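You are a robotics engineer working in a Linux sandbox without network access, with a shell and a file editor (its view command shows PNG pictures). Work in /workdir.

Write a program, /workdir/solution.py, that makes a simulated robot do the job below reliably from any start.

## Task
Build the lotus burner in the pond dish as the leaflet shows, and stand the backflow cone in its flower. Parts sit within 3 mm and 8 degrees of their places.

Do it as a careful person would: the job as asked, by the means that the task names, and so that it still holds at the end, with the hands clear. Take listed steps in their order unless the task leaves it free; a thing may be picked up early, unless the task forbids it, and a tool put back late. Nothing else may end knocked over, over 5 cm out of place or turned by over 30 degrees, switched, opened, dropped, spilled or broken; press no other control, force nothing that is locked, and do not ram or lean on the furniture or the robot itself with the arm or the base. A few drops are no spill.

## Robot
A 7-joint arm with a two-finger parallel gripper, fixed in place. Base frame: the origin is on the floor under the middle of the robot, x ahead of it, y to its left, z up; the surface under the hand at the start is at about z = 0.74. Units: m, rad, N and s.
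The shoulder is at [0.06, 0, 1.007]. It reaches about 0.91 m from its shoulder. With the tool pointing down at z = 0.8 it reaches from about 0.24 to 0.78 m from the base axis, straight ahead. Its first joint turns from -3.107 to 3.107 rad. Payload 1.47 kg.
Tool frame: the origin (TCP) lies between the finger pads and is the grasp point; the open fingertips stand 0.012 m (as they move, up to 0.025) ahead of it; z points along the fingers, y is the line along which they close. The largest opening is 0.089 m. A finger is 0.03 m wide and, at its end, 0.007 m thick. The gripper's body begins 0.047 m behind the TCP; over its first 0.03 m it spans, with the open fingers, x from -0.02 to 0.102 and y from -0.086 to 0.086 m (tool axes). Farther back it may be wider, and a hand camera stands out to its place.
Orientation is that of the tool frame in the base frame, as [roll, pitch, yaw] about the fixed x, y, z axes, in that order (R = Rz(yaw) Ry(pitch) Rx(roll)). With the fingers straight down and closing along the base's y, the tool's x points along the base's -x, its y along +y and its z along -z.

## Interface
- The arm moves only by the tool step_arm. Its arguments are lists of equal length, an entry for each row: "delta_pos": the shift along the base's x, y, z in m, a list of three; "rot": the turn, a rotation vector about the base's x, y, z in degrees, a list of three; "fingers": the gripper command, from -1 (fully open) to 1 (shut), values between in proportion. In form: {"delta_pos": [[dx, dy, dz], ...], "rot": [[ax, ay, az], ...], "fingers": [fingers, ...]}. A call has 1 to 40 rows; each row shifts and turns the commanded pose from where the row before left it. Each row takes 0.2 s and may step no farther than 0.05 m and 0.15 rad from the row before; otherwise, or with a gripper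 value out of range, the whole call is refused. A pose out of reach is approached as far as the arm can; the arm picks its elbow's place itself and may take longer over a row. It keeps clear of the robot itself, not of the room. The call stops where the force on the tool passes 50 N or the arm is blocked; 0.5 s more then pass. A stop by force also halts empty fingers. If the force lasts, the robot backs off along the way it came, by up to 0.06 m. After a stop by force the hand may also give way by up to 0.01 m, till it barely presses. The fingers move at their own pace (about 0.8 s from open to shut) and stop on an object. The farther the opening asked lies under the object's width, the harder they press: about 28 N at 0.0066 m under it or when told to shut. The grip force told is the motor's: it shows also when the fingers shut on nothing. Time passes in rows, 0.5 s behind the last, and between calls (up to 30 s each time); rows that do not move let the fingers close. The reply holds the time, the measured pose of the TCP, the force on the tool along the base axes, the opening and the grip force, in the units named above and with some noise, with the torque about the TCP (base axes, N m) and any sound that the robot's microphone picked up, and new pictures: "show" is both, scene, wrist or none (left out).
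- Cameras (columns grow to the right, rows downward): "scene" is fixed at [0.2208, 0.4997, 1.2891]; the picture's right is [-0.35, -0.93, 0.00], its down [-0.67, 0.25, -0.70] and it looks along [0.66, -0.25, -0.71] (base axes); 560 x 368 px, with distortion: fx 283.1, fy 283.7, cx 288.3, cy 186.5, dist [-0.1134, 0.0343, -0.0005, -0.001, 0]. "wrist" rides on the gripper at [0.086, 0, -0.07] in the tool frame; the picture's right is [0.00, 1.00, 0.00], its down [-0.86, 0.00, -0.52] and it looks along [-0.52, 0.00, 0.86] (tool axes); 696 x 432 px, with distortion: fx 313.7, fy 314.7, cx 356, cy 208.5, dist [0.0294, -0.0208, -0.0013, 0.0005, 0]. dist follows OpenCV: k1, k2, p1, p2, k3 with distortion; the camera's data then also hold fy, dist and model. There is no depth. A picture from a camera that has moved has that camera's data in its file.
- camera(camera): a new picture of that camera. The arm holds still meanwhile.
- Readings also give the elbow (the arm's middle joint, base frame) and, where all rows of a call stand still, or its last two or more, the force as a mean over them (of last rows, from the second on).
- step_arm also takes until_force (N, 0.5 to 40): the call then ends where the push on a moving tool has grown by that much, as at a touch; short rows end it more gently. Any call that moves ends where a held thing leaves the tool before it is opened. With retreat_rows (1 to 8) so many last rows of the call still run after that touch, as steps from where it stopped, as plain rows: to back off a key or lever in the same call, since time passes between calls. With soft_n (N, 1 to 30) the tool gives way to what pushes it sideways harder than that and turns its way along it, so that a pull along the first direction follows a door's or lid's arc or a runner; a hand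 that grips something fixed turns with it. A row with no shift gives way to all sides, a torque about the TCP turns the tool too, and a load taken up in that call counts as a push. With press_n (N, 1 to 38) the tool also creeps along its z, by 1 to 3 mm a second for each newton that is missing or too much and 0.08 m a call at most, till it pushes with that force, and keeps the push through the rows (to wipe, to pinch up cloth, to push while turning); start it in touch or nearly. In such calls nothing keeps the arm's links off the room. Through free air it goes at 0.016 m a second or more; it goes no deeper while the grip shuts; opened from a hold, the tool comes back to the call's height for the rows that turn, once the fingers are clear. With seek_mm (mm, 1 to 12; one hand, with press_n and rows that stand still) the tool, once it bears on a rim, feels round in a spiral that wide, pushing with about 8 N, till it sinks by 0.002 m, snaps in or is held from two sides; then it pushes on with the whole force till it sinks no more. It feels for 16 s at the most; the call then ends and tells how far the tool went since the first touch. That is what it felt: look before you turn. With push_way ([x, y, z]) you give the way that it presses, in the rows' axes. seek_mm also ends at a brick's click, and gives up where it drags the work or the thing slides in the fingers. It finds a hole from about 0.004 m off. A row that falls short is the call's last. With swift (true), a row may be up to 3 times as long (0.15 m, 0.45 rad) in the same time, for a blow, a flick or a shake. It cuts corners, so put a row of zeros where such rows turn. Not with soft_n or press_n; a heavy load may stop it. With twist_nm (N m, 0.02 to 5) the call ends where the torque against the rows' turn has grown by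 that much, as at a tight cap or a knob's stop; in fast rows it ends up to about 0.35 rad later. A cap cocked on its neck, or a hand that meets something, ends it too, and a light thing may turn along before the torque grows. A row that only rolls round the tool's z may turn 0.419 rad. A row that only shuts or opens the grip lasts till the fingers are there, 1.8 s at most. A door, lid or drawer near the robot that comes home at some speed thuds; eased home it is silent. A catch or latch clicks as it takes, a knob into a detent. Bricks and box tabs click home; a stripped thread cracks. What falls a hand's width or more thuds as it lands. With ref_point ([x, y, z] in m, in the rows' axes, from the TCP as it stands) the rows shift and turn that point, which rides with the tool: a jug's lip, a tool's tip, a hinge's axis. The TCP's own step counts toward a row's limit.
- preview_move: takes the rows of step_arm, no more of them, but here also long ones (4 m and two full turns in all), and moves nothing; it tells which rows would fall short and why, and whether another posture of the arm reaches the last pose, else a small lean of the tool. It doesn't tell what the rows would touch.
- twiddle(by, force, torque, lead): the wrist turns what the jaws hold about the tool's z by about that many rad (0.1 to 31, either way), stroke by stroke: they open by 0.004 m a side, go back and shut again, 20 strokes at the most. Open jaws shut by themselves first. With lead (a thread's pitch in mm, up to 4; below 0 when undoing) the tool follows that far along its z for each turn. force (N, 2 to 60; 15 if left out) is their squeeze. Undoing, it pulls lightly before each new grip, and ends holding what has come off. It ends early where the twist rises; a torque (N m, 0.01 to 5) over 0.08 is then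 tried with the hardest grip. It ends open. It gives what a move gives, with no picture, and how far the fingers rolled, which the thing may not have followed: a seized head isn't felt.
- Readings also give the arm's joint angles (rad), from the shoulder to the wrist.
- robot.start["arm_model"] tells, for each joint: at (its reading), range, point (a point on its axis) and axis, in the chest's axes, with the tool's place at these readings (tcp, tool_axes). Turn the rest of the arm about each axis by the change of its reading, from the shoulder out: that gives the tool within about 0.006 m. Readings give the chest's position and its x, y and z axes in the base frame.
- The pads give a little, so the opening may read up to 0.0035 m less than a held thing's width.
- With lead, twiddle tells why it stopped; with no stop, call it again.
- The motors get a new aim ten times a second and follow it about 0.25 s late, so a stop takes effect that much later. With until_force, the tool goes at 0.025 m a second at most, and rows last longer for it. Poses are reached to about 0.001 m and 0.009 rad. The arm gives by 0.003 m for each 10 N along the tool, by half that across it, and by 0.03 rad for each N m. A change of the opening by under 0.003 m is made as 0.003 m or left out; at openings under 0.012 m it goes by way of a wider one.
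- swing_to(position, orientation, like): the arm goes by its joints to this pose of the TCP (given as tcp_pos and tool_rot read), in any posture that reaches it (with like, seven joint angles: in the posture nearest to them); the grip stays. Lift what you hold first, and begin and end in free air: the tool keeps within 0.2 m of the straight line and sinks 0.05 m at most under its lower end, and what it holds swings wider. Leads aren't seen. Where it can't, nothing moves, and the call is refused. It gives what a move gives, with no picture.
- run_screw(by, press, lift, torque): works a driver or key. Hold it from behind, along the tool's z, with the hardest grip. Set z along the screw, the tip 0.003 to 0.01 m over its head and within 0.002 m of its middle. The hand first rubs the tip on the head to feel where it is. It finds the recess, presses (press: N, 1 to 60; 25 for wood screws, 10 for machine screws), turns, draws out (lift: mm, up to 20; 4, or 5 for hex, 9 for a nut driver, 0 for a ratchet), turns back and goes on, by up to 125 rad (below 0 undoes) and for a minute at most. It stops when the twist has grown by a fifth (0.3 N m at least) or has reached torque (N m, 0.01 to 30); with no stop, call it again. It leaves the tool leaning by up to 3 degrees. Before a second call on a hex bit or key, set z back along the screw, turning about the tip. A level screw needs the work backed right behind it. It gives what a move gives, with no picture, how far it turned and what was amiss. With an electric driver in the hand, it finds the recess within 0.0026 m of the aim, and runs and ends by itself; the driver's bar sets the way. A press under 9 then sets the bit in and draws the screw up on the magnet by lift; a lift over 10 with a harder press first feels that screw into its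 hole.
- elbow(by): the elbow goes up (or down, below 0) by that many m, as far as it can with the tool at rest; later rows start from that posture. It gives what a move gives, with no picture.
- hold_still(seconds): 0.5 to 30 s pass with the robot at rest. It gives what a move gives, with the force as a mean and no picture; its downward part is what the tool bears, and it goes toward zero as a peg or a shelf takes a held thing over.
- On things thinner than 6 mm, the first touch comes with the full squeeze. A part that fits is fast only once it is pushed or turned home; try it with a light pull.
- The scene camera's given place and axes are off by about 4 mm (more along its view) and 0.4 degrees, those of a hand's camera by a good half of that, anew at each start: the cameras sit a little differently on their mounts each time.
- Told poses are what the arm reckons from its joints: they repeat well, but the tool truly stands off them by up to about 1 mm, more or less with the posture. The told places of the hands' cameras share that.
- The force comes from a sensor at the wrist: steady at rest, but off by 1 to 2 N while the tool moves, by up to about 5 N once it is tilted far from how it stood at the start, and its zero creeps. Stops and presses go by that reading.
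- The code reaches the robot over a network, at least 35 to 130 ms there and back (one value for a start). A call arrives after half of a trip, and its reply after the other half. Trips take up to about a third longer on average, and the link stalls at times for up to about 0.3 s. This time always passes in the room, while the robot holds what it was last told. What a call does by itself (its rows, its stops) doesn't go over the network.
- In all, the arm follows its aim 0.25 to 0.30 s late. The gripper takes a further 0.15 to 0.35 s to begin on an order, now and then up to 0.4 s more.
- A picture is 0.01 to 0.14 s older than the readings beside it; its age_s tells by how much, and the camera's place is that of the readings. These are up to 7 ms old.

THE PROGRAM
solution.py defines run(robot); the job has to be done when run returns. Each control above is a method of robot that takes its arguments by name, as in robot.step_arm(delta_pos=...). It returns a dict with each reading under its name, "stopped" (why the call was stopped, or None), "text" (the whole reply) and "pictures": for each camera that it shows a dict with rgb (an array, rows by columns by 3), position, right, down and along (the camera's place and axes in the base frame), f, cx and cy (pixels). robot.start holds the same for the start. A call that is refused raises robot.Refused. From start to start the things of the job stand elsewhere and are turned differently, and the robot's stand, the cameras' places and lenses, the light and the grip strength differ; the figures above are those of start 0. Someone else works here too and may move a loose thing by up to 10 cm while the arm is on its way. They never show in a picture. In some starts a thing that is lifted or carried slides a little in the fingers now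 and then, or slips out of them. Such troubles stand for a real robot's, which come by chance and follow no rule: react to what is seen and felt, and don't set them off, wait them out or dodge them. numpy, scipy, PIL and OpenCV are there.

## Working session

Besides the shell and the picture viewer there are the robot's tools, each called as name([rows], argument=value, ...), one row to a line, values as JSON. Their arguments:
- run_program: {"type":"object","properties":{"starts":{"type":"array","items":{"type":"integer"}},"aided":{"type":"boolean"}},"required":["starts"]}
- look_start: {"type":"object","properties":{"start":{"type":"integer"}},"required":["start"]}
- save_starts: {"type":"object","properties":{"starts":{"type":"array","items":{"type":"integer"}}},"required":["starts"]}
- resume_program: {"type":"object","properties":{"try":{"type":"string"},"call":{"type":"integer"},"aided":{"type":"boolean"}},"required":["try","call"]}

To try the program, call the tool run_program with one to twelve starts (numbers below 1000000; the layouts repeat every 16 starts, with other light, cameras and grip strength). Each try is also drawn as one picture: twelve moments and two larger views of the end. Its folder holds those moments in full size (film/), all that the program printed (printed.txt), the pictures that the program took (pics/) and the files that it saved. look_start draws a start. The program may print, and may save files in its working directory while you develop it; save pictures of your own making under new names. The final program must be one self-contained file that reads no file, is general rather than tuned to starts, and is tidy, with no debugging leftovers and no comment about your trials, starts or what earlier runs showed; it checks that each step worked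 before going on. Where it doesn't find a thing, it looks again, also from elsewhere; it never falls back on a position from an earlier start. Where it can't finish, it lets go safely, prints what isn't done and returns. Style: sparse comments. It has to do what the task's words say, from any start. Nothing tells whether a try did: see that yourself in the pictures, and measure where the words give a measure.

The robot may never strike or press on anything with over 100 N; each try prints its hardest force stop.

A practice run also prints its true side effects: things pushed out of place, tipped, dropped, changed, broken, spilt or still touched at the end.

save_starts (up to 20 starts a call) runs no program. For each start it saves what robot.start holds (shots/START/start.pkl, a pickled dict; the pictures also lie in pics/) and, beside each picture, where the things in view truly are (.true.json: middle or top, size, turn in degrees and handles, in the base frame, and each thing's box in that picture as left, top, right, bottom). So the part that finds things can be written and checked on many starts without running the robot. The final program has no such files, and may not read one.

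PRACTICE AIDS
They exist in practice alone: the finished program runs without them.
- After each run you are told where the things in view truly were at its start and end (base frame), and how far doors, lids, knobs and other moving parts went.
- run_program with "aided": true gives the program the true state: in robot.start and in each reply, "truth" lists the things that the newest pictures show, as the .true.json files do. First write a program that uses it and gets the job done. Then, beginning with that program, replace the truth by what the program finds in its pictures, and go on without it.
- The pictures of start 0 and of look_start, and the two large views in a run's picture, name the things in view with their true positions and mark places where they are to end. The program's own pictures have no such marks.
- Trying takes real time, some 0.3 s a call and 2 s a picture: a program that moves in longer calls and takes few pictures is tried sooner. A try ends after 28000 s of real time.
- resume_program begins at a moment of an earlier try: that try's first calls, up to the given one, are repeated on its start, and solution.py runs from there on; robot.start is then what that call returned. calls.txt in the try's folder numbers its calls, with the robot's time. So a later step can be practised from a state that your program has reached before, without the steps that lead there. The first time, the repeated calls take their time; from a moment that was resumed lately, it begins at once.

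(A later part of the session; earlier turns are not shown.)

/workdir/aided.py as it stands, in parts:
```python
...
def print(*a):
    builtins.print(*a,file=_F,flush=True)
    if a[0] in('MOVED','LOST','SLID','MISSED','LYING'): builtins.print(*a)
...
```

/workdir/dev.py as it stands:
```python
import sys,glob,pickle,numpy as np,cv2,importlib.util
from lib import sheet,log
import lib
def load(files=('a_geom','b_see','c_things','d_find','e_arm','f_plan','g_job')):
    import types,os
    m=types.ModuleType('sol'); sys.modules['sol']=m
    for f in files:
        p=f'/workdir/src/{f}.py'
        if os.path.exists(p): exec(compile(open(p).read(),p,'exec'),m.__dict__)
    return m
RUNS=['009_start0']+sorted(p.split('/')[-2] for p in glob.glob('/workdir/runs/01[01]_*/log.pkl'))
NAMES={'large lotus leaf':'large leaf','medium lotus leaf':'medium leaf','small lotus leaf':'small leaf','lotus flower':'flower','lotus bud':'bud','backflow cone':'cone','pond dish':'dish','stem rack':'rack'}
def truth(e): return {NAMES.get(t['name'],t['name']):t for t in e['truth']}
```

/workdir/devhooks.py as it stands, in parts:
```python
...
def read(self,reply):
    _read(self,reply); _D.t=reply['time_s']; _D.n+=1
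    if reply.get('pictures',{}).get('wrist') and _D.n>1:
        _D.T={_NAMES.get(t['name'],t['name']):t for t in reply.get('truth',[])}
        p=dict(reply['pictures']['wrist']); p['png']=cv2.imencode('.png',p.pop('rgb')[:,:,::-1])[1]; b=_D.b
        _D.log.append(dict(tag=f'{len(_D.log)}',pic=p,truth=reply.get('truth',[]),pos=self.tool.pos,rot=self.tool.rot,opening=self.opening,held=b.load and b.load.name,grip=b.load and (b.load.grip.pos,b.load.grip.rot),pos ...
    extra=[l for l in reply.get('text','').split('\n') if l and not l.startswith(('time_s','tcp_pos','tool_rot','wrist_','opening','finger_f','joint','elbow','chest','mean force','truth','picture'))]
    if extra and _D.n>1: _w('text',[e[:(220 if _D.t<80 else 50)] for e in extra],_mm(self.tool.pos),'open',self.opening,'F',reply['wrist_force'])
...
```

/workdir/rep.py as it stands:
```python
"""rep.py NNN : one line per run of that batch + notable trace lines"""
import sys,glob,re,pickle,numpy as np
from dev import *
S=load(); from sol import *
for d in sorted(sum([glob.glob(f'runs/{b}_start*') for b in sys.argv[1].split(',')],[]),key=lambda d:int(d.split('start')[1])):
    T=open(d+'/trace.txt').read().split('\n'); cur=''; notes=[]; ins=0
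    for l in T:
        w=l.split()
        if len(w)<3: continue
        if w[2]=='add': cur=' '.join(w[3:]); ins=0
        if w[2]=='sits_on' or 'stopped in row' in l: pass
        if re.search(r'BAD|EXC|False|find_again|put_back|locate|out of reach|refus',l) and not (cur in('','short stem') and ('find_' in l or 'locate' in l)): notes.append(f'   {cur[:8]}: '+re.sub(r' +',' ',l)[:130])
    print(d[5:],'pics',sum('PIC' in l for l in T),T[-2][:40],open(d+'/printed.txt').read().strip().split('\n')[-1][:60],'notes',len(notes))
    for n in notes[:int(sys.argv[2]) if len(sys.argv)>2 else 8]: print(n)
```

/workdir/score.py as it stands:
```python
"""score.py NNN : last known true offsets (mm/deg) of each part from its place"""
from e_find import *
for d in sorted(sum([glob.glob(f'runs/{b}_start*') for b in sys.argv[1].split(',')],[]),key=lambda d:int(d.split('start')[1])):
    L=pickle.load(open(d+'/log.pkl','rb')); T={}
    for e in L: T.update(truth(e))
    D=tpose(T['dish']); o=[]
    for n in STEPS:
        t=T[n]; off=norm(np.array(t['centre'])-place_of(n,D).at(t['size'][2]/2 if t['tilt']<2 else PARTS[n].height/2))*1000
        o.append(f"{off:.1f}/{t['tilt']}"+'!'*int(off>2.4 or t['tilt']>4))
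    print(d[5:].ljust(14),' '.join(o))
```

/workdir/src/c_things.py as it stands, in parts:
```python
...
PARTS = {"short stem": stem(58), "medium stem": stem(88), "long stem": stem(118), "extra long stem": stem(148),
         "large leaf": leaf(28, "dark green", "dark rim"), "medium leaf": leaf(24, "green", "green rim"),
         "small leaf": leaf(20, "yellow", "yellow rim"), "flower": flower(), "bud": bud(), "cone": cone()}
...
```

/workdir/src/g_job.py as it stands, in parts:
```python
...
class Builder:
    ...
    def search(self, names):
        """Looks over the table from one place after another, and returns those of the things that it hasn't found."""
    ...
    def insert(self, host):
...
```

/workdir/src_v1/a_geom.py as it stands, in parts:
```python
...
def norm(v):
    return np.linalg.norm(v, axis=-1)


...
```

run_program(starts=[100,101,102,103,104,105,106,107,108,109,110,111], aided=true)

```text
start 100: the program ran to its end; ended at 230 s after 135 calls; force stops 0; side effects: none; picture: runs/017_start100/film.png
truly, at the start (base frame, m): pond dish middle [0.706, 0.09, 0.757], turned -49.0 degrees; short stem middle [0.693, 0.381, 0.775], turned -90.0 degrees; large lotus leaf middle [0.48, 0.133, 0.754], turned 118.0 degrees; medium stem middle [0.692, 0.516, 0.79], turned -90.0 degrees; medium lotus leaf middle [0.605, -0.152, 0.754], turned -180.0 degrees; long stem middle [0.693, 0.336, 0.805], turned -90.0 degrees; small lotus leaf middle [0.683, -0.3, 0.754], turned 40.0 degrees; extra long stem middle [0.692, 0.471, 0.82], turned -90.0 degrees; lotus flower middle [0.675, -0.142, 0.758], turned 94.0 degrees; lotus bud middle [0.469, 0.525, 0.78], turned 145.0 degrees; backflow cone middle [0.627, -0.203, 0.757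], turned -168.0 degrees
truly, at the end (base frame, m): pond dish middle [0.706, 0.09, 0.757], turned -49.0 degrees; medium stem middle [0.739, 0.062, 0.804], turned -109.0 degrees; medium lotus leaf middle [0.605, -0.152, 0.754], turned -180.0 degrees; long stem middle [0.693, 0.336, 0.805], turned -90.0 degrees; small lotus leaf middle [0.683, -0.3, 0.754], turned 40.0 degrees; extra long stem middle [0.692, 0.381, 0.82], turned -95.0 degrees; lotus flower middle [0.675, -0.142, 0.758], turned 94.0 degrees; lotus bud middle [0.469, 0.525, 0.78], turned 145.0 degrees; backflow cone middle [0.627, -0.203, 0.757], turned -168.0 degrees; stem rack middle [0.693, 0.426, 0.75], turned -90.0 degrees; leaflet middle [0.9, 0.481, 0.873], turned -106.0 degrees
Trouble: the medium stem has not stayed in its place.
Trouble: the medium stem is nowhere to be seen.
Trouble: the medium stem is nowhere to be seen.
Trouble: the medium stem is nowhere to be seen.
Not done: medium stem, medium leaf, long stem, small leaf, extra long stem, flower, bud, cone; the medium stem is nowhere to be seen.

start 101: the program ran to its end; ended at 492 s after 283 calls; force stops 0; side effects: none; picture: runs/017_start101/film.png
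truly, at the start (base frame, m): pond dish middle [0.492, 0.16, 0.757], turned 148.0 degrees; short stem middle [0.59, 0.39, 0.775], turned -91.0 degrees; large lotus leaf middle [0.6, -0.08, 0.754], turned -114.0 degrees; medium stem middle [0.593, 0.525, 0.79], turned -91.0 degrees; medium lotus leaf middle [0.711, -0.066, 0.754], turned 151.0 degrees; long stem middle [0.589, 0.345, 0.805], turned -91.0 degrees; small lotus leaf middle [0.725, -0.149, 0.754], turned -114.0 degrees; extra long stem middle [0.592, 0.48, 0.82], turned -91.0 degrees; lotus flower middle [0.487, -0.145, 0.758], turned 61.0 degrees; lotus bud middle [0.506, 0.47, 0.78], turned 61.0 degrees; backflow cone middle [0.715, 0.074, 0.757], turned 18.0 degrees
truly, at the end (base frame, m): pond dish middle [0.492, 0.16, 0.757], turned 148.0 degrees; short stem middle [0.486, 0.207, 0.789], turned 3.0 degrees; large lotus leaf middle [0.485, 0.206, 0.818], turned -80.0 degrees; medium stem middle [0.452, 0.177, 0.804], turned -82.0 degrees; medium lotus leaf middle [0.452, 0.177, 0.848], turned -180.0 degrees; long stem middle [0.46, 0.133, 0.819], turned -106.0 degrees; small lotus leaf middle [0.46, 0.134, 0.878], turned -83.0 degrees; extra long stem middle [0.502, 0.119, 0.834], turned -148.0 degrees; lotus flower middle [0.501, 0.119, 0.912], turned 94.0 degrees; lotus bud middle [0.545, 0.146, 0.8], turned 121.0 degrees; backflow cone middle [0.501, 0.118, 0.933], turned 27.0 degrees; stem rack middle [0.591, 0.435, 0.75], turned -91.0 degrees
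The lotus burner is built and the cone stands in its flower.

start 102: the program ran to its end; ended at 503 s after 290 calls; force stops 0; side effects: none; picture: runs/017_start102/film.png
truly, at the start (base frame, m): pond dish middle [0.697, 0.059, 0.757], turned -8.0 degrees; short stem middle [0.606, 0.328, 0.775], turned -90.0 degrees; large lotus leaf middle [0.643, -0.234, 0.754], turned 82.0 degrees; medium stem middle [0.606, 0.463, 0.79], turned -90.0 degrees; medium lotus leaf middle [0.514, -0.021, 0.754], turned 134.0 degrees; long stem middle [0.605, 0.283, 0.805], turned -90.0 degrees; small lotus leaf middle [0.515, 0.199, 0.754], turned 101.0 degrees; extra long stem middle [0.606, 0.418, 0.82], turned -90.0 degrees; lotus flower middle [0.409, -0.063, 0.758], turned 180.0 degrees; lotus bud middle [0.462, 0.39, 0.78], turned 175.0 degrees; backflow cone middle [0.714, -0.149, 0.757], turned -172.0 degrees
truly, at the end (base frame, m): pond dish middle [0.697, 0.059, 0.757], turned -8.0 degrees; large lotus leaf middle [0.722, 0.02, 0.818], turned 105.0 degrees; medium stem middle [0.741, 0.06, 0.804], turned -65.0 degrees; medium lotus leaf middle [0.741, 0.06, 0.848], turned -158.0 degrees; long stem middle [0.716, 0.097, 0.819], turned 81.0 degrees; small lotus leaf middle [0.716, 0.097, 0.878], turned 115.0 degrees; extra long stem middle [0.671, 0.092, 0.834], turned -120.0 degrees; lotus flower middle [0.671, 0.092, 0.912], turned -161.0 degrees; lotus bud middle [0.643, 0.051, 0.8], turned 1.0 degrees; backflow cone middle [0.672, 0.093, 0.933], turned -149.0 degrees; stem rack middle [0.606, 0.373, 0.75], turned -90.0 degrees
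The lotus burner is built and the cone stands in its flower.

start 103: the program ran to its end; ended at 467 s after 275 calls; force stops 0; side effects: none; picture: runs/017_start103/film.png
truly, at the start (base frame, m): pond dish middle [0.527, -0.009, 0.757], turned 136.0 degrees; short stem middle [0.627, 0.246, 0.775], turned -85.0 degrees; large lotus leaf middle [0.517, -0.42, 0.754], turned -159.0 degrees; medium stem middle [0.616, 0.38, 0.79], turned -85.0 degrees; medium lotus leaf middle [0.634, -0.378, 0.754], turned -102.0 degrees; long stem middle [0.63, 0.201, 0.805], turned -85.0 degrees; small lotus leaf middle [0.771, -0.094, 0.754], turned -81.0 degrees; extra long stem middle [0.619, 0.336, 0.82], turned -85.0 degrees; lotus flower middle [0.662, -0.205, 0.758], turned -108.0 degrees; lotus bud middle [0.468, 0.197, 0.78], turned 102.0 degrees; backflow cone middle [0.582, -0.189, 0.757], turned 172.0 degrees
truly, at the end (base frame, m): pond dish middle [0.527, -0.009, 0.757], turned 136.0 degrees; short stem middle [0.531, 0.038, 0.789], turned -148.0 degrees; large lotus leaf middle [0.531, 0.038, 0.818], turned -112.0 degrees; medium stem middle [0.492, 0.016, 0.804], turned 1.0 degrees; medium lotus leaf middle [0.491, 0.016, 0.848], turned -67.0 degrees; long stem middle [0.49, -0.028, 0.819], turned 161.0 degrees; small lotus leaf middle [0.491, -0.028, 0.878], turned -78.0 degrees; extra long stem middle [0.529, -0.05, 0.834], turned -138.0 degrees; lotus flower middle [0.529, -0.049, 0.912], turned -95.0 degrees; lotus bud middle [0.576, -0.033, 0.8], turned 88.0 degrees; backflow cone middle [0.529, -0.049, 0.933], turned -174.0 degrees; stem rack middle [0.622, 0.291, 0.75], turned -86.0 degrees
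The lotus burner is built and the cone stands in its flower.

start 104: the program ran to its end; ended at 531 s after 303 calls; force stops 0; side effects: none; picture: runs/017_start104/film.png
truly, at the start (base frame, m): pond dish middle [0.661, 0.147, 0.757], turned -86.0 degrees; short stem middle [0.587, 0.369, 0.775], turned -105.0 degrees; large lotus leaf middle [0.389, -0.135, 0.754], turned 177.0 degrees; medium stem middle [0.623, 0.499, 0.79], turned -105.0 degrees; medium lotus leaf middle [0.607, -0.289, 0.754], turned 32.0 degrees; long stem middle [0.575, 0.325, 0.805], turned -105.0 degrees; small lotus leaf middle [0.729, -0.003, 0.754], turned 180.0 degrees; extra long stem middle [0.611, 0.456, 0.82], turned -105.0 degrees; lotus flower middle [0.597, -0.112, 0.758], turned 29.0 degrees; lotus bud middle [0.73, 0.292, 0.78], turned 157.0 degrees; backflow cone middle [0.681, 0.018, 0.757], turned -98.0 degrees
truly, at the end (base frame, m): pond dish middle [0.661, 0.147, 0.757], turned -86.0 degrees; large lotus leaf middle [0.628, 0.115, 0.818], turned -149.0 degrees; medium lotus leaf middle [0.672, 0.105, 0.848], turned 69.0 degrees; long stem middle [0.702, 0.137, 0.819], turned 9.0 degrees; small lotus leaf middle [0.703, 0.137, 0.878], turned -168.0 degrees; extra long stem middle [0.688, 0.179, 0.834], turned 66.0 degrees; lotus flower middle [0.688, 0.179, 0.912], turned 32.0 degrees; lotus bud middle [0.642, 0.198, 0.8], turned 167.0 degrees; backflow cone middle [0.689, 0.179, 0.933], turned -128.0 degrees; stem rack middle [0.599, 0.412, 0.75], turned -105.0 degrees; leaflet middle [0.897, 0.379, 0.873], turned -92.0 degrees
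The lotus burner is built and the cone stands in its flower.

start 105: the program ran to its end; ended at 469 s after 272 calls; force stops 0; side effects: none; picture: runs/017_start105/film.png
truly, at the start (base frame, m): pond dish middle [0.549, -0.013, 0.757], turned 53.0 degrees; short stem middle [0.626, 0.219, 0.775], turned -92.0 degrees; large lotus leaf middle [0.715, -0.278, 0.754], turned -175.0 degrees; medium stem middle [0.631, 0.354, 0.79], turned -92.0 degrees; medium lotus leaf middle [0.818, -0.074, 0.754], turned 79.0 degrees; long stem middle [0.625, 0.174, 0.805], turned -92.0 degrees; small lotus leaf middle [0.692, -0.354, 0.754], turned 92.0 degrees; extra long stem middle [0.629, 0.309, 0.82], turned -92.0 degrees; lotus flower middle [0.516, -0.445, 0.758], turned -111.0 degrees; lotus bud middle [0.443, 0.17, 0.78], turned 46.0 degrees; backflow cone middle [0.504, -0.188, 0.757], turned 94.0 degrees
truly, at the end (base frame, m): pond dish middle [0.549, -0.013, 0.757], turned 53.0 degrees; large lotus leaf middle [0.596, -0.011, 0.818], turned -124.0 degrees; medium stem middle [0.569, 0.025, 0.804], turned -107.0 degrees; medium lotus leaf middle [0.569, 0.025, 0.848], turned 83.0 degrees; long stem middle [0.525, 0.021, 0.819], turned -113.0 degrees; small lotus leaf middle [0.525, 0.021, 0.878], turned 124.0 degrees; extra long stem middle [0.508, -0.02, 0.834], turned 135.0 degrees; lotus flower middle [0.507, -0.02, 0.912], turned -75.0 degrees; lotus bud middle [0.53, -0.065, 0.8], turned -48.0 degrees; backflow cone middle [0.507, -0.02, 0.933], turned 114.0 degrees; stem rack middle [0.628, 0.264, 0.75], turned -92.0 degrees
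The lotus burner is built and the cone stands in its flower.

start 106: the program ran to its end; ended at 514 s after 329 calls; force stops 0; side effects: none; picture: runs/017_start106/film.png
truly, at the start (base frame, m): pond dish middle [0.638, 0.128, 0.757], turned -122.0 degrees; short stem middle [0.625, 0.351, 0.775], turned -86.0 degrees; large lotus leaf middle [0.829, -0.134, 0.754], turned 39.0 degrees; medium stem middle [0.615, 0.486, 0.79], turned -86.0 degrees; medium lotus leaf middle [0.558, -0.221, 0.754], turned 23.0 degrees; long stem middle [0.628, 0.307, 0.805], turned -86.0 degrees; small lotus leaf middle [0.634, -0.219, 0.754], turned -66.0 degrees; extra long stem middle [0.618, 0.441, 0.82], turned -86.0 degrees; lotus flower middle [0.553, -0.295, 0.758], turned 166.0 degrees; lotus bud middle [0.44, 0.417, 0.78], turned 50.0 degrees; backflow cone middle [0.457, 0.029, 0.757], turned -99.0 degrees
truly, at the end (base frame, m): pond dish middle [0.638, 0.128, 0.757], turned -122.0 degrees; short stem middle [0.591, 0.122, 0.789], turned -14.0 degrees; large lotus leaf middle [0.592, 0.122, 0.818], turned 92.0 degrees; medium lotus leaf middle [0.621, 0.088, 0.848], turned 86.0 degrees; long stem middle [0.665, 0.096, 0.819], turned -106.0 degrees; small lotus leaf middle [0.664, 0.096, 0.878], turned -37.0 degrees; extra long stem middle [0.678, 0.138, 0.834], turned -52.0 degrees; lotus flower middle [0.678, 0.138, 0.912], turned -151.0 degrees; lotus bud middle [0.652, 0.181, 0.8], turned 124.0 degrees; backflow cone middle [0.679, 0.137, 0.933], turned -91.0 degrees; stem rack middle [0.621, 0.396, 0.75], turned -86.0 degrees
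The lotus burner is built and the cone stands in its flower.

start 107: the program ran to its end; ended at 562 s after 344 calls; force stops 0; side effects: none; picture: runs/017_start107/film.png
truly, at the start (base frame, m): pond dish middle [0.665, 0.131, 0.757], turned -95.0 degrees; short stem middle [0.501, 0.391, 0.775], turned -119.0 degrees; large lotus leaf middle [0.879, -0.024, 0.754], turned -143.0 degrees; medium stem middle [0.567, 0.508, 0.79], turned -119.0 degrees; medium lotus leaf middle [0.67, -0.082, 0.754], turned -8.0 degrees; long stem middle [0.479, 0.351, 0.805], turned -119.0 degrees; small lotus leaf middle [0.627, -0.267, 0.754], turned -146.0 degrees; extra long stem middle [0.545, 0.469, 0.82], turned -119.0 degrees; lotus flower middle [0.657, -0.014, 0.758], turned -83.0 degrees; lotus bud middle [0.713, 0.348, 0.78], turned -83.0 degrees; backflow cone middle [0.569, -0.116, 0.757], turned 69.0 degrees
truly, at the end (base frame, m): pond dish middle [0.665, 0.131, 0.757], turned -95.0 degrees; short stem middle [0.627, 0.105, 0.789], turned 165.0 degrees; large lotus leaf middle [0.627, 0.105, 0.818], turned 20.0 degrees; medium lotus leaf middle [0.668, 0.088, 0.848], turned 37.0 degrees; long stem middle [0.704, 0.115, 0.819], turned -108.0 degrees; small lotus leaf middle [0.703, 0.115, 0.878], turned -112.0 degrees; extra long stem middle [0.697, 0.158, 0.834], turned -84.0 degrees; lotus flower middle [0.697, 0.157, 0.912], turned -122.0 degrees; lotus bud middle [0.654, 0.185, 0.8], turned -79.0 degrees; backflow cone middle [0.696, 0.157, 0.933], turned 96.0 degrees; stem rack middle [0.523, 0.43, 0.75], turned -119.0 degrees
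The lotus burner is built and the cone stands in its flower.

start 108: the program ran to its end; ended at 457 s after 283 calls; force stops 0; side effects: none; picture: runs/017_start108/film.png
truly, at the start (base frame, m): pond dish middle [0.601, 0.122, 0.757], turned 133.0 degrees; short stem middle [0.615, 0.351, 0.775], turned -91.0 degrees; large lotus leaf middle [0.715, -0.121, 0.754], turned 100.0 degrees; medium stem middle [0.617, 0.486, 0.79], turned -91.0 degrees; medium lotus leaf middle [0.497, -0.109, 0.754], turned -84.0 degrees; long stem middle [0.614, 0.306, 0.805], turned -91.0 degrees; small lotus leaf middle [0.787, 0.097, 0.754], turned -166.0 degrees; extra long stem middle [0.616, 0.441, 0.82], turned -91.0 degrees; lotus flower middle [0.617, -0.144, 0.758], turned -159.0 degrees; lotus bud middle [0.703, 0.304, 0.78], turned -79.0 degrees; backflow cone middle [0.717, -0.182, 0.757], turned -19.0 degrees
truly, at the end (base frame, m): pond dish middle [0.601, 0.122, 0.757], turned 133.0 degrees; short stem middle [0.421, 0.05, 0.769], turned -81.0 degrees; large lotus leaf middle [0.484, -0.079, 0.756], turned 105.0 degrees; medium stem middle [0.48, 0.471, 0.784], turned -98.0 degrees; medium lotus leaf middle [0.586, -0.21, 0.755], turned -86.0 degrees; long stem middle [0.712, -0.033, 0.746], turned 152.0 degrees; small lotus leaf middle [0.421, 0.251, 0.754], turned -144.0 degrees; extra long stem middle [0.363, -0.35, 0.814], turned 155.0 degrees; lotus flower middle [0.419, -0.236, 0.755], turned 162.0 degrees; lotus bud middle [0.386, 0.399, 0.748], turned -108.0 degrees; backflow cone middle [0.502, -0.352, 0.746], turned 30.0 degrees; stem rack middle [0.616, 0.396, 0.75], turned -91.0 degrees

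start 109: the program crashed; ended at 438 s after 261 calls; force stops 0; side effects: lotus stem on the floor; lotus stem on the floor; picture: runs/017_start109/film.png
truly, at the start (base frame, m): pond dish middle [0.628, 0.215, 0.757], turned -84.0 degrees; short stem middle [0.532, 0.467, 0.775], turned -97.0 degrees; large lotus leaf middle [0.459, 0.013, 0.754], turned 91.0 degrees; medium stem middle [0.548, 0.601, 0.79], turned -97.0 degrees; medium lotus leaf middle [0.643, -0.083, 0.754], turned 99.0 degrees; long stem middle [0.527, 0.423, 0.805], turned -97.0 degrees; small lotus leaf middle [0.756, -0.066, 0.754], turned 79.0 degrees; extra long stem middle [0.543, 0.557, 0.82], turned -97.0 degrees; lotus flower middle [0.543, 0.001, 0.758], turned -107.0 degrees; lotus bud middle [0.46, 0.282, 0.78], turned 85.0 degrees; backflow cone middle [0.573, -0.058, 0.757], turned -12.0 degrees
truly, at the end (base frame, m): pond dish middle [0.628, 0.215, 0.757], turned -84.0 degrees; short stem middle [0.36, -0.33, 0.769], turned -155.0 degrees; large lotus leaf middle [0.5, -0.004, 0.754], turned 87.0 degrees; medium lotus leaf middle [0.601, -0.151, 0.754], turned 84.0 degrees; long stem middle [0.653, -0.066, 0.746], turned 155.0 degrees; small lotus leaf middle [0.408, -0.185, 0.754], turned 54.0 degrees; lotus flower middle [0.343, 0.507, 0.755], turned -13.0 degrees; lotus bud middle [0.524, -0.308, 0.749], turned 62.0 degrees; backflow cone middle [0.387, 0.231, 0.746], turned 9.0 degrees
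Traceback (most recent call last):
  File "solution.py", line 1426, in run
    try: (_drop if _D.mode=='drop' else _run)(robot)
         ~~~~~~~~~~~~~~~~~~~~~~~~~~~~~~~~~~~~^^^^^^^
  File "solution.py", line 1464, in _drop
    for t in b.planner.viewpoints(c,.24,(.35,),lambda s:side*3*s[1])[:1]:
             ~~~~~~~~~~~~~~~~~~~~^^^^^^^^^^^^^^^^^^^^^^^^^^^^^^^^^^^
  File "solution.py", line 954, in viewpoints
    costs = np.array([cost for cost, _ in options]) + self.kinematics.strain([tool for _, tool in options])
                                                      ~~~~~~~~~~~~~~~~~~~~~~^^^^^^^^^^^^^^^^^^^^^^^^^^^^^^^
  File "solution.py", line 745, in strain
    q, reached = (array.reshape(len(stages), -1, *array.shape[1:]) for array in self.solve(sum(stages, [])))
                                                                                ~~~~~~~~~~^^^^^^^^^^^^^^^^^
  File "solution.py", line 730, in solve
    q[:, 0] = azimuth(pos)
              ~~~~~~~^^^^^
  File "solution.py", line 52, in azimuth
    return np.arctan2(p[..., 1] - SHOULDER[1], p[..., 0] - SHOULDER[0])
                      ~^^^^^^^^
IndexError: index 1 is out of bounds for axis 0 with size 0

start 110: the program ran to its end; ended at 465 s after 285 calls; force stops 0; side effects: none; picture: runs/017_start110/film.png
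truly, at the start (base frame, m): pond dish middle [0.619, 0.218, 0.757], turned -85.0 degrees; short stem middle [0.559, 0.427, 0.775], turned -114.0 degrees; large lotus leaf middle [0.424, 0.173, 0.754], turned -45.0 degrees; medium stem middle [0.613, 0.55, 0.79], turned -114.0 degrees; medium lotus leaf middle [0.675, -0.003, 0.754], turned 5.0 degrees; long stem middle [0.54, 0.385, 0.805], turned -114.0 degrees; small lotus leaf middle [0.578, -0.021, 0.754], turned 103.0 degrees; extra long stem middle [0.595, 0.509, 0.82], turned -114.0 degrees; lotus flower middle [0.62, -0.101, 0.758], turned 37.0 degrees; lotus bud middle [0.563, 0.636, 0.78], turned -177.0 degrees; backflow cone middle [0.726, -0.091, 0.757], turned -72.0 degrees
truly, at the end (base frame, m): pond dish middle [0.619, 0.218, 0.757], turned -85.0 degrees; short stem middle [0.441, -0.371, 0.746], turned 146.0 degrees; large lotus leaf middle [0.384, 0.471, 0.756], turned -8.0 degrees; medium stem middle [0.68, -0.111, 0.784], turned -145.0 degrees; medium lotus leaf middle [0.557, -0.026, 0.755], turned -8.0 degrees; long stem middle [0.439, 0.097, 0.746], turned -144.0 degrees; small lotus leaf middle [0.401, 0.329, 0.754], turned 143.0 degrees; extra long stem middle [0.459, -0.02, 0.746], turned 154.0 degrees; lotus flower middle [0.577, -0.223, 0.755], turned -3.0 degrees; lotus bud middle [0.398, -0.247, 0.749], turned 127.0 degrees; backflow cone middle [0.586, -0.356, 0.747], turned 0.0 degrees

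start 111: the program ran to its end; ended at 450 s after 279 calls; force stops 0; side effects: none; picture: runs/017_start111/film.png
truly, at the start (base frame, m): pond dish middle [0.585, 0.011, 0.757], turned 88.0 degrees; short stem middle [0.511, 0.209, 0.775], turned -89.0 degrees; large lotus leaf middle [0.416, -0.076, 0.754], turned -111.0 degrees; medium stem middle [0.507, 0.344, 0.79], turned -89.0 degrees; medium lotus leaf middle [0.733, -0.162, 0.754], turned 139.0 degrees; long stem middle [0.512, 0.164, 0.805], turned -89.0 degrees; small lotus leaf middle [0.747, -0.055, 0.754], turned -87.0 degrees; extra long stem middle [0.508, 0.299, 0.82], turned -89.0 degrees; lotus flower middle [0.41, -0.293, 0.758], turned 95.0 degrees; lotus bud middle [0.722, 0.095, 0.78], turned 147.0 degrees; backflow cone middle [0.653, -0.199, 0.757], turned 110.0 degrees
truly, at the end (base frame, m): pond dish middle [0.585, 0.011, 0.757], turned 88.0 degrees; short stem middle [0.642, 0.231, 0.769], turned -101.0 degrees; large lotus leaf middle [0.401, -0.133, 0.754], turned -159.0 degrees; medium stem middle [0.522, -0.208, 0.784], turned -152.0 degrees; medium lotus leaf middle [0.673, -0.217, 0.755], turned 135.0 degrees; long stem middle [0.403, 0.244, 0.746], turned -137.0 degrees; extra long stem middle [0.628, -0.231, 0.746], turned -135.0 degrees; lotus flower middle [0.418, -0.33, 0.755], turned 116.0 degrees; lotus bud middle [0.563, -0.344, 0.748], turned 84.0 degrees; stem rack middle [0.51, 0.254, 0.75], turned -89.0 degrees; leaflet middle [0.872, 0.348, 0.873], turned -97.0 degrees
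```

```bash
cd /workdir && export OMP_NUM_THREADS=1 OPENBLAS_NUM_THREADS=1; python3 score.py 017 | head -8; sed -i 's/^    print(d\[5:\],.pics/    if "drop" in T[0]: continue\n&/' rep.py; sed -i "s/read().strip().split('\\\\n')\[-1\]/read().strip().split('\\\\n')[-1]/" rep.py; python3 rep.py 017 7 | cut -c1-140
```

```text
017_start100   0.6/0 0.7/0 0.5/0 270.0/0! 235.7/0! 429.5/0! 250.3/0! 315.8/0! 449.3/0! 386.7/0!
017_start101   0.7/0 0.9/1 0.2/0 0.6/0 0.2/0 1.2/1 0.5/1 1.2/1 0.7/0 1.9/1
017_start102   0.3/0 1.0/0 0.4/0 0.7/1 0.6/0 0.8/1 0.3/0 0.3/0 0.8/0 1.3/0
017_start103   0.6/0 0.8/1 0.8/0 0.6/0 0.8/0 1.4/0 0.9/0 1.8/0 0.9/0 1.8/0
017_start104   0.9/0 1.1/0 1.1/0 1.2/0 0.3/0 1.3/0 0.2/0 0.2/0 0.8/0 1.2/0
017_start105   0.4/0 0.6/0 0.6/0 0.8/0 0.5/0 0.7/0 0.5/0 0.9/1 1.1/0 0.9/1
017_start106   0.7/1 0.8/1 0.2/0 0.6/0 0.2/0 1.2/1 0.5/0 0.5/0 0.7/0 1.2/0
017_start107   0.9/0 1.0/1 0.5/0 0.7/1 0.5/1 1.0/1 0.6/1 1.4/1 1.0/0 1.4/1
017_start100 pics 42  136  230.2  END cpu 20 Not done: medium stem, medium leaf, long stem, small leaf, e notes 18
   short st:  20 37.8 fit_flat rack sup 0.39 seen 96 err[-3.3 0.8 -0.5] tilt 0.0/0 BAD
   short st:  22 40.1 fit_flat rack sup 0.38 seen 96 err[-3.8 0.3 -0.4] tilt 0.0/0 BAD
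   short st:  42 78.9 fit_held short stem sup 0.58 seen 115 err[0.4 2.6 -1.5] tilt 1.8/1 BAD
   short st:  45 83.4 -> False
   medium s:  123 214.3 EXC Trouble('the medium stem has not stayed in its place')
   medium s:  123 214.3 locate medium stem
   medium s:  128 220.6 fit_flat rack sup 0.69 seen 76 err[-2.7 -0.2 0.0] tilt 0.0/0 BAD
017_start101 pics 82  284  492.2  END cpu 23 The lotus burner is built and the cone stands in its flower. notes 0
017_start102 pics 83  291  502.7  END cpu 24 The lotus burner is built and the cone stands in its flower. notes 0
017_start103 pics 79  276  467.1  END cpu 22 The lotus burner is built and the cone stands in its flower. notes 0
017_start104 pics 88  304  530.7  END cpu 28 The lotus burner is built and the cone stands in its flower. notes 4
   flower:  216 384.3 fit_standing flower sup 0.05 seen 141 err[62.7 53.5 0.5] tilt 0.0/0 BAD
   flower:  220 388.5 fit_standing flower sup 0.04 seen 106 err[62.6 53.6 0.6] tilt 0.0/0 BAD
   flower:  220 388.5 find_again flower 
   flower:  220 388.5 find_standing flower sup 0.10 seen 68 err[0.2 -13.9 0.3] tilt 0.0/0 BAD
017_start105 pics 78  273  469.2  END cpu 21 The lotus burner is built and the cone stands in its flower. notes 4
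   short st:  39 71.0 -> False
   bud:  240 418.1 fit_held bud sup 0.50 seen 137 err[-0.6 3.0 -1.2] tilt 3.9/4 BAD
   bud:  243 423.5 fit_held bud sup 0.39 seen 114 err[-1.1 2.1 -1.5] tilt 0.2/3 BAD
   cone:  260 450.7 fit_flat dish sup 0.51 seen 50 err[-2.3 -1.2 0.1] tilt 0.0/0 BAD
017_start106 pics 96  330  514.1  END cpu 22 The lotus burner is built and the cone stands in its flower. notes 15
   short st:  43 74.6 -> False
   large le:  73 121.7 -> False
   medium s:  110 180.0 -> False
   medium l:  138 224.3 -> False
   long ste:  167 268.8 -> False
   small le:  197 312.4 -> False
   extra lo:  227 359.1 -> False
017_start107 pics 102  345  561.5  END cpu 28 The lotus burner is built and the cone stands in its flower. notes 13
   short st:  36 62.2 -> False
   large le:  71 115.9 -> False
   medium s:  99 163.5 -> False
   medium s:  126 206.8 -> False
   medium l:  155 249.9 -> False
   long ste:  183 304.2 -> False
   small le:  212 349.5 -> False
```

```bash
cd /workdir && export OMP_NUM_THREADS=1 OPENBLAS_NUM_THREADS=1; awk '$1>=108 && $1<=124' runs/017_start100/trace.txt | cut -c1-130 | grep -v swing; grep -h -A3 "inspect" runs/017_start10[1-7]/trace.txt | grep -v swing | grep -v -- '--' | grep -v inspect | head -0;  grep -h -- "-> (\[" runs/017_start10[1-7]/trace.txt | cut -c14-200; N=$(awk '$1==123 && $3=="PIC"{print $4}' runs/017_start100/trace.txt); python3 pv.py 017_start100 $((N-1)) $N crop=353,200,200
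```

```text
 108  189.7     -> (0.0121, 'lean 32')
 110  193.0   set_on 1
 112  195.6    PIC 32
 112  195.6    fit_held medium stem sup 0.46 seen 69 err[-0.3 -0.6 0.5] tilt 0.1/0
 112  195.6    fit_flat dish sup 0.75 seen 141 err[-0.0 -0.1 -0.0] tilt 0.0/0
 113  196.7    insert 1
 116  202.5     PIC 33
 116  202.5     fit_held medium stem sup 0.50 seen 69 err[-0.3 -0.1 0.4] tilt 0.4/0
 116  202.5     fit_flat dish sup 0.69 seen 128 err[-0.2 -0.3 -0.0] tilt 0.0/0
 118  206.8     gone_home [739.3 62.8 760.0]
 119  207.7      PIC 34
 119  207.7      fit_held medium stem sup 0.53 seen 60 err[-0.1 -0.4 -0.1] tilt 0.4/1
 119  207.7      -> True
 119  207.7     -> (True, '[0.2 0.9 -0.1]')
 119  207.7   let_go [739.3 62.8 760.0] 
 123  214.3   PIC 35
 123  214.3   fit_built medium stem sup 0.29 seen 12 err[0.6 -0.1 -0.0] tilt 0.3/0
 123  214.3   EXC Trouble('the medium stem has not stayed in its place')
 123  214.3  add medium stem
 123  214.3   locate medium stem
 123  214.3    sort_stems
 -> ([], {'large leaf': '[-0.5 -0.3]', 'medium leaf': '[-0.6 0.3]', 'small leaf': '[-0.0 0.8]', 'flower': '[-0.7 -1.0]', 'bud': '[0.1 0.1]', 'cone': '[-0.4 -1.6]'})
 -> ([], {'large leaf': '[0.6 -0.4]', 'medium leaf': '[0.6 -0.9]', 'small leaf': '[0.7 -0.1]', 'flower': '[0.3 0.0]', 'bud': '[0.1 0.1]', 'cone': '[1.1 0.2]'})
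 -> ([], {'large leaf': '[-0.1 0.2]', 'medium leaf': '[-0.6 0.4]', 'small leaf': '[0.2 0.3]', 'flower': '[0.1 1.4]', 'bud': '[0.1 -0.1]', 'cone': '[0.5 1.3]'})
 -> ([], {'large leaf': '[0.8 -0.2]', 'medium leaf': '[0.1 0.3]', 'small leaf': '[0.3 -0.3]', 'flower': '[0.2 -1.0]', 'bud': '[0.1 0.2]', 'cone': '[0.2 -1.2]'})
 -> ([], {'large leaf': '[0.9 0.2]', 'medium leaf': '[1.0 -0.1]', 'small leaf': '[0.5 0.7]', 'flower': '[0.0 0.0]', 'bud': '[0.0 0.1]', 'cone': '[0.9 0.6]'})
 -> ([], {'large leaf': '[0.7 0.2]', 'medium leaf': '[-0.4 0.3]', 'small leaf': '[-1.1 0.0]', 'flower': '[-0.4 -1.0]', 'bud': '[-0.1 0.1]', 'cone': '[0.0 -1.6]'})
 -> ([], {'large leaf': '[0.3 -0.4]', 'medium leaf': '[-1.1 -0.3]', 'small leaf': '[-1.2 -0.6]', 'flower': '[-0.2 -1.8]', 'bud': '[0.0 -0.0]', 'cone': '[-0.5 -2.0]'})
```

View /workdir/tmp/a.png

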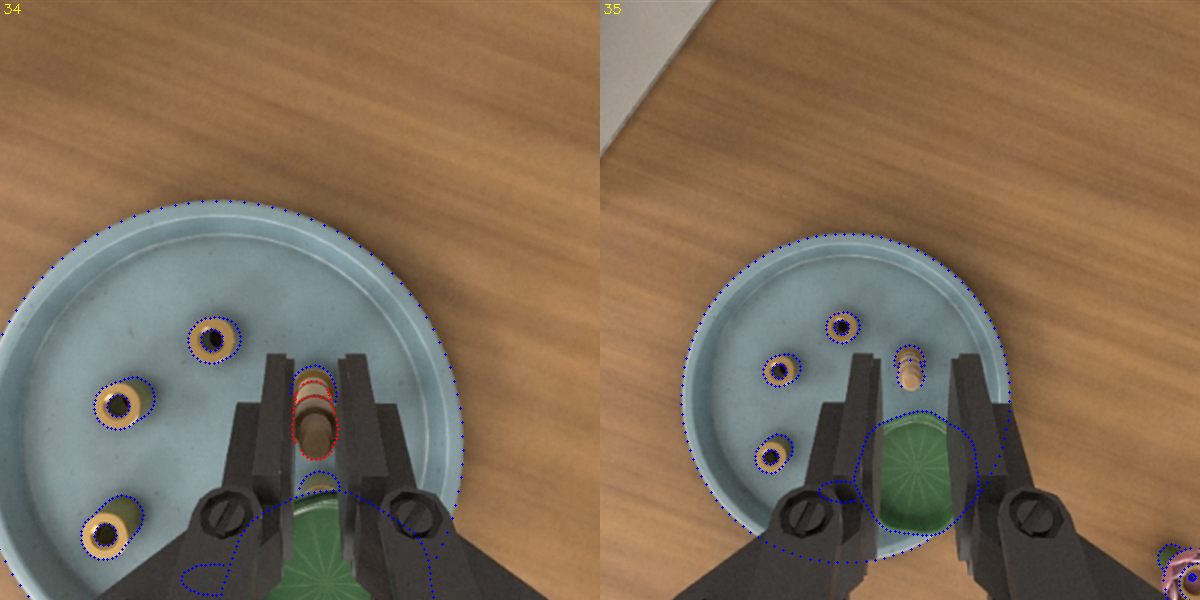

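```bash
cd /workdir && export OMP_NUM_THREADS=1 OPENBLAS_NUM_THREADS=1; cat > tmp/dr.py <<'E'
import sys; sys.path.insert(0,'/workdir')
from pv import *
import re
for s in (108,109,110,111):
    L=pickle.load(open(f'runs/017_start{s}/log.pkl','rb')); T={}
    for e in L: T.update(truth(e))
    tr=open(f'runs/017_start{s}/trace.txt').read(); o=[]
    for n in PARTS:
        m=re.search(r'DROP '+n+r' .*\[([-\d. ]+)\]\n',tr); t=T[n]
        o.append(f"{n[:3]}{n[-4:]} t{t['tilt']} z{t['centre'][2]*1000-740:.0f} d{norm(np.array(m[1].split(),float)-np.array(t['centre'][:2])*1000):.0f}" if m else n+' ?')
    print(s,len(L),' | '.join(o),re.findall('EXC drop.*',tr))
print(T['bud'],T['flower'],T['long stem'],T['cone'])
E
python3 tmp/dr.py; grep -h "left the tool\|leaves\|slip" runs/017_*/trace.txt | head -5
```

```text
108 84 shostem t0 z29 d1 | medstem t0 z44 d1 | lonstem t90 z6 d65 | extstem t0 z74 d3 | larleaf t48 z16 d12 | medleaf t56 z15 d21 | smaleaf t0 z14 d1 | floower t69 z15 d39 | budbud t85 z8 d35 | concone t93 z6 d110 []
109 77 shostem t0 z29 d0 | medstem t90 z-734 d174 | lonstem t90 z6 d62 | extstem t90 z-734 d499 | larleaf t0 z14 d6 | medleaf t0 z14 d1 | smaleaf t65 z14 d19 | floower t69 z15 d41 | budbud t84 z9 d42 | concone t94 z6 d83 []
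110 86 shostem t90 z6 d28 | medstem t0 z44 d1 | lonstem t90 z6 d66 | extstem t90 z6 d80 | larleaf t48 z16 d31 | medleaf t56 z15 d16 | smaleaf t0 z14 d1 | floower t69 z15 d13 | budbud t84 z9 d29 | concone t93 z7 d15 []
111 83 shostem t0 z29 d2 | medstem t0 z44 d3 | lonstem t90 z6 d63 | extstem t90 z6 d110 | larleaf t0 z14 d3 | medleaf t56 z15 d18 | smaleaf t0 z14 d1 | floower t69 z15 d27 | budbud t85 z8 d37 | concone t93 z7 d115 []
{'name': 'lotus bud', 'centre': [0.563, -0.344, 0.748], 'size': [0.022, 0.022, 0.081], 'yaw': 84.0, 'tilt': 85, 'foot_top_z': [0.73, 0.767]} {'name': 'lotus flower', 'centre': [0.418, -0.33, 0.755], 'size': [0.043, 0.043, 0.036], 'yaw': 116.0, 'tilt': 69, 'foot_top_z': [0.72, 0.79]} {'name': 'long stem', 'centre': [0.403, 0.244, 0.746], 'size': [0.012, 0.012, 0.118], 'yaw': -137.0, 'tilt': 90, 'foot_top_z': [0.738, 0.753]} {'name': 'backflow cone', 'centre': [0.355, 0.585, 0.747], 'size': [0.015, 0.015, 0.034], 'yaw': -157.0, 'tilt': 93, 'foot_top_z': [0.737, 0.756]}
```

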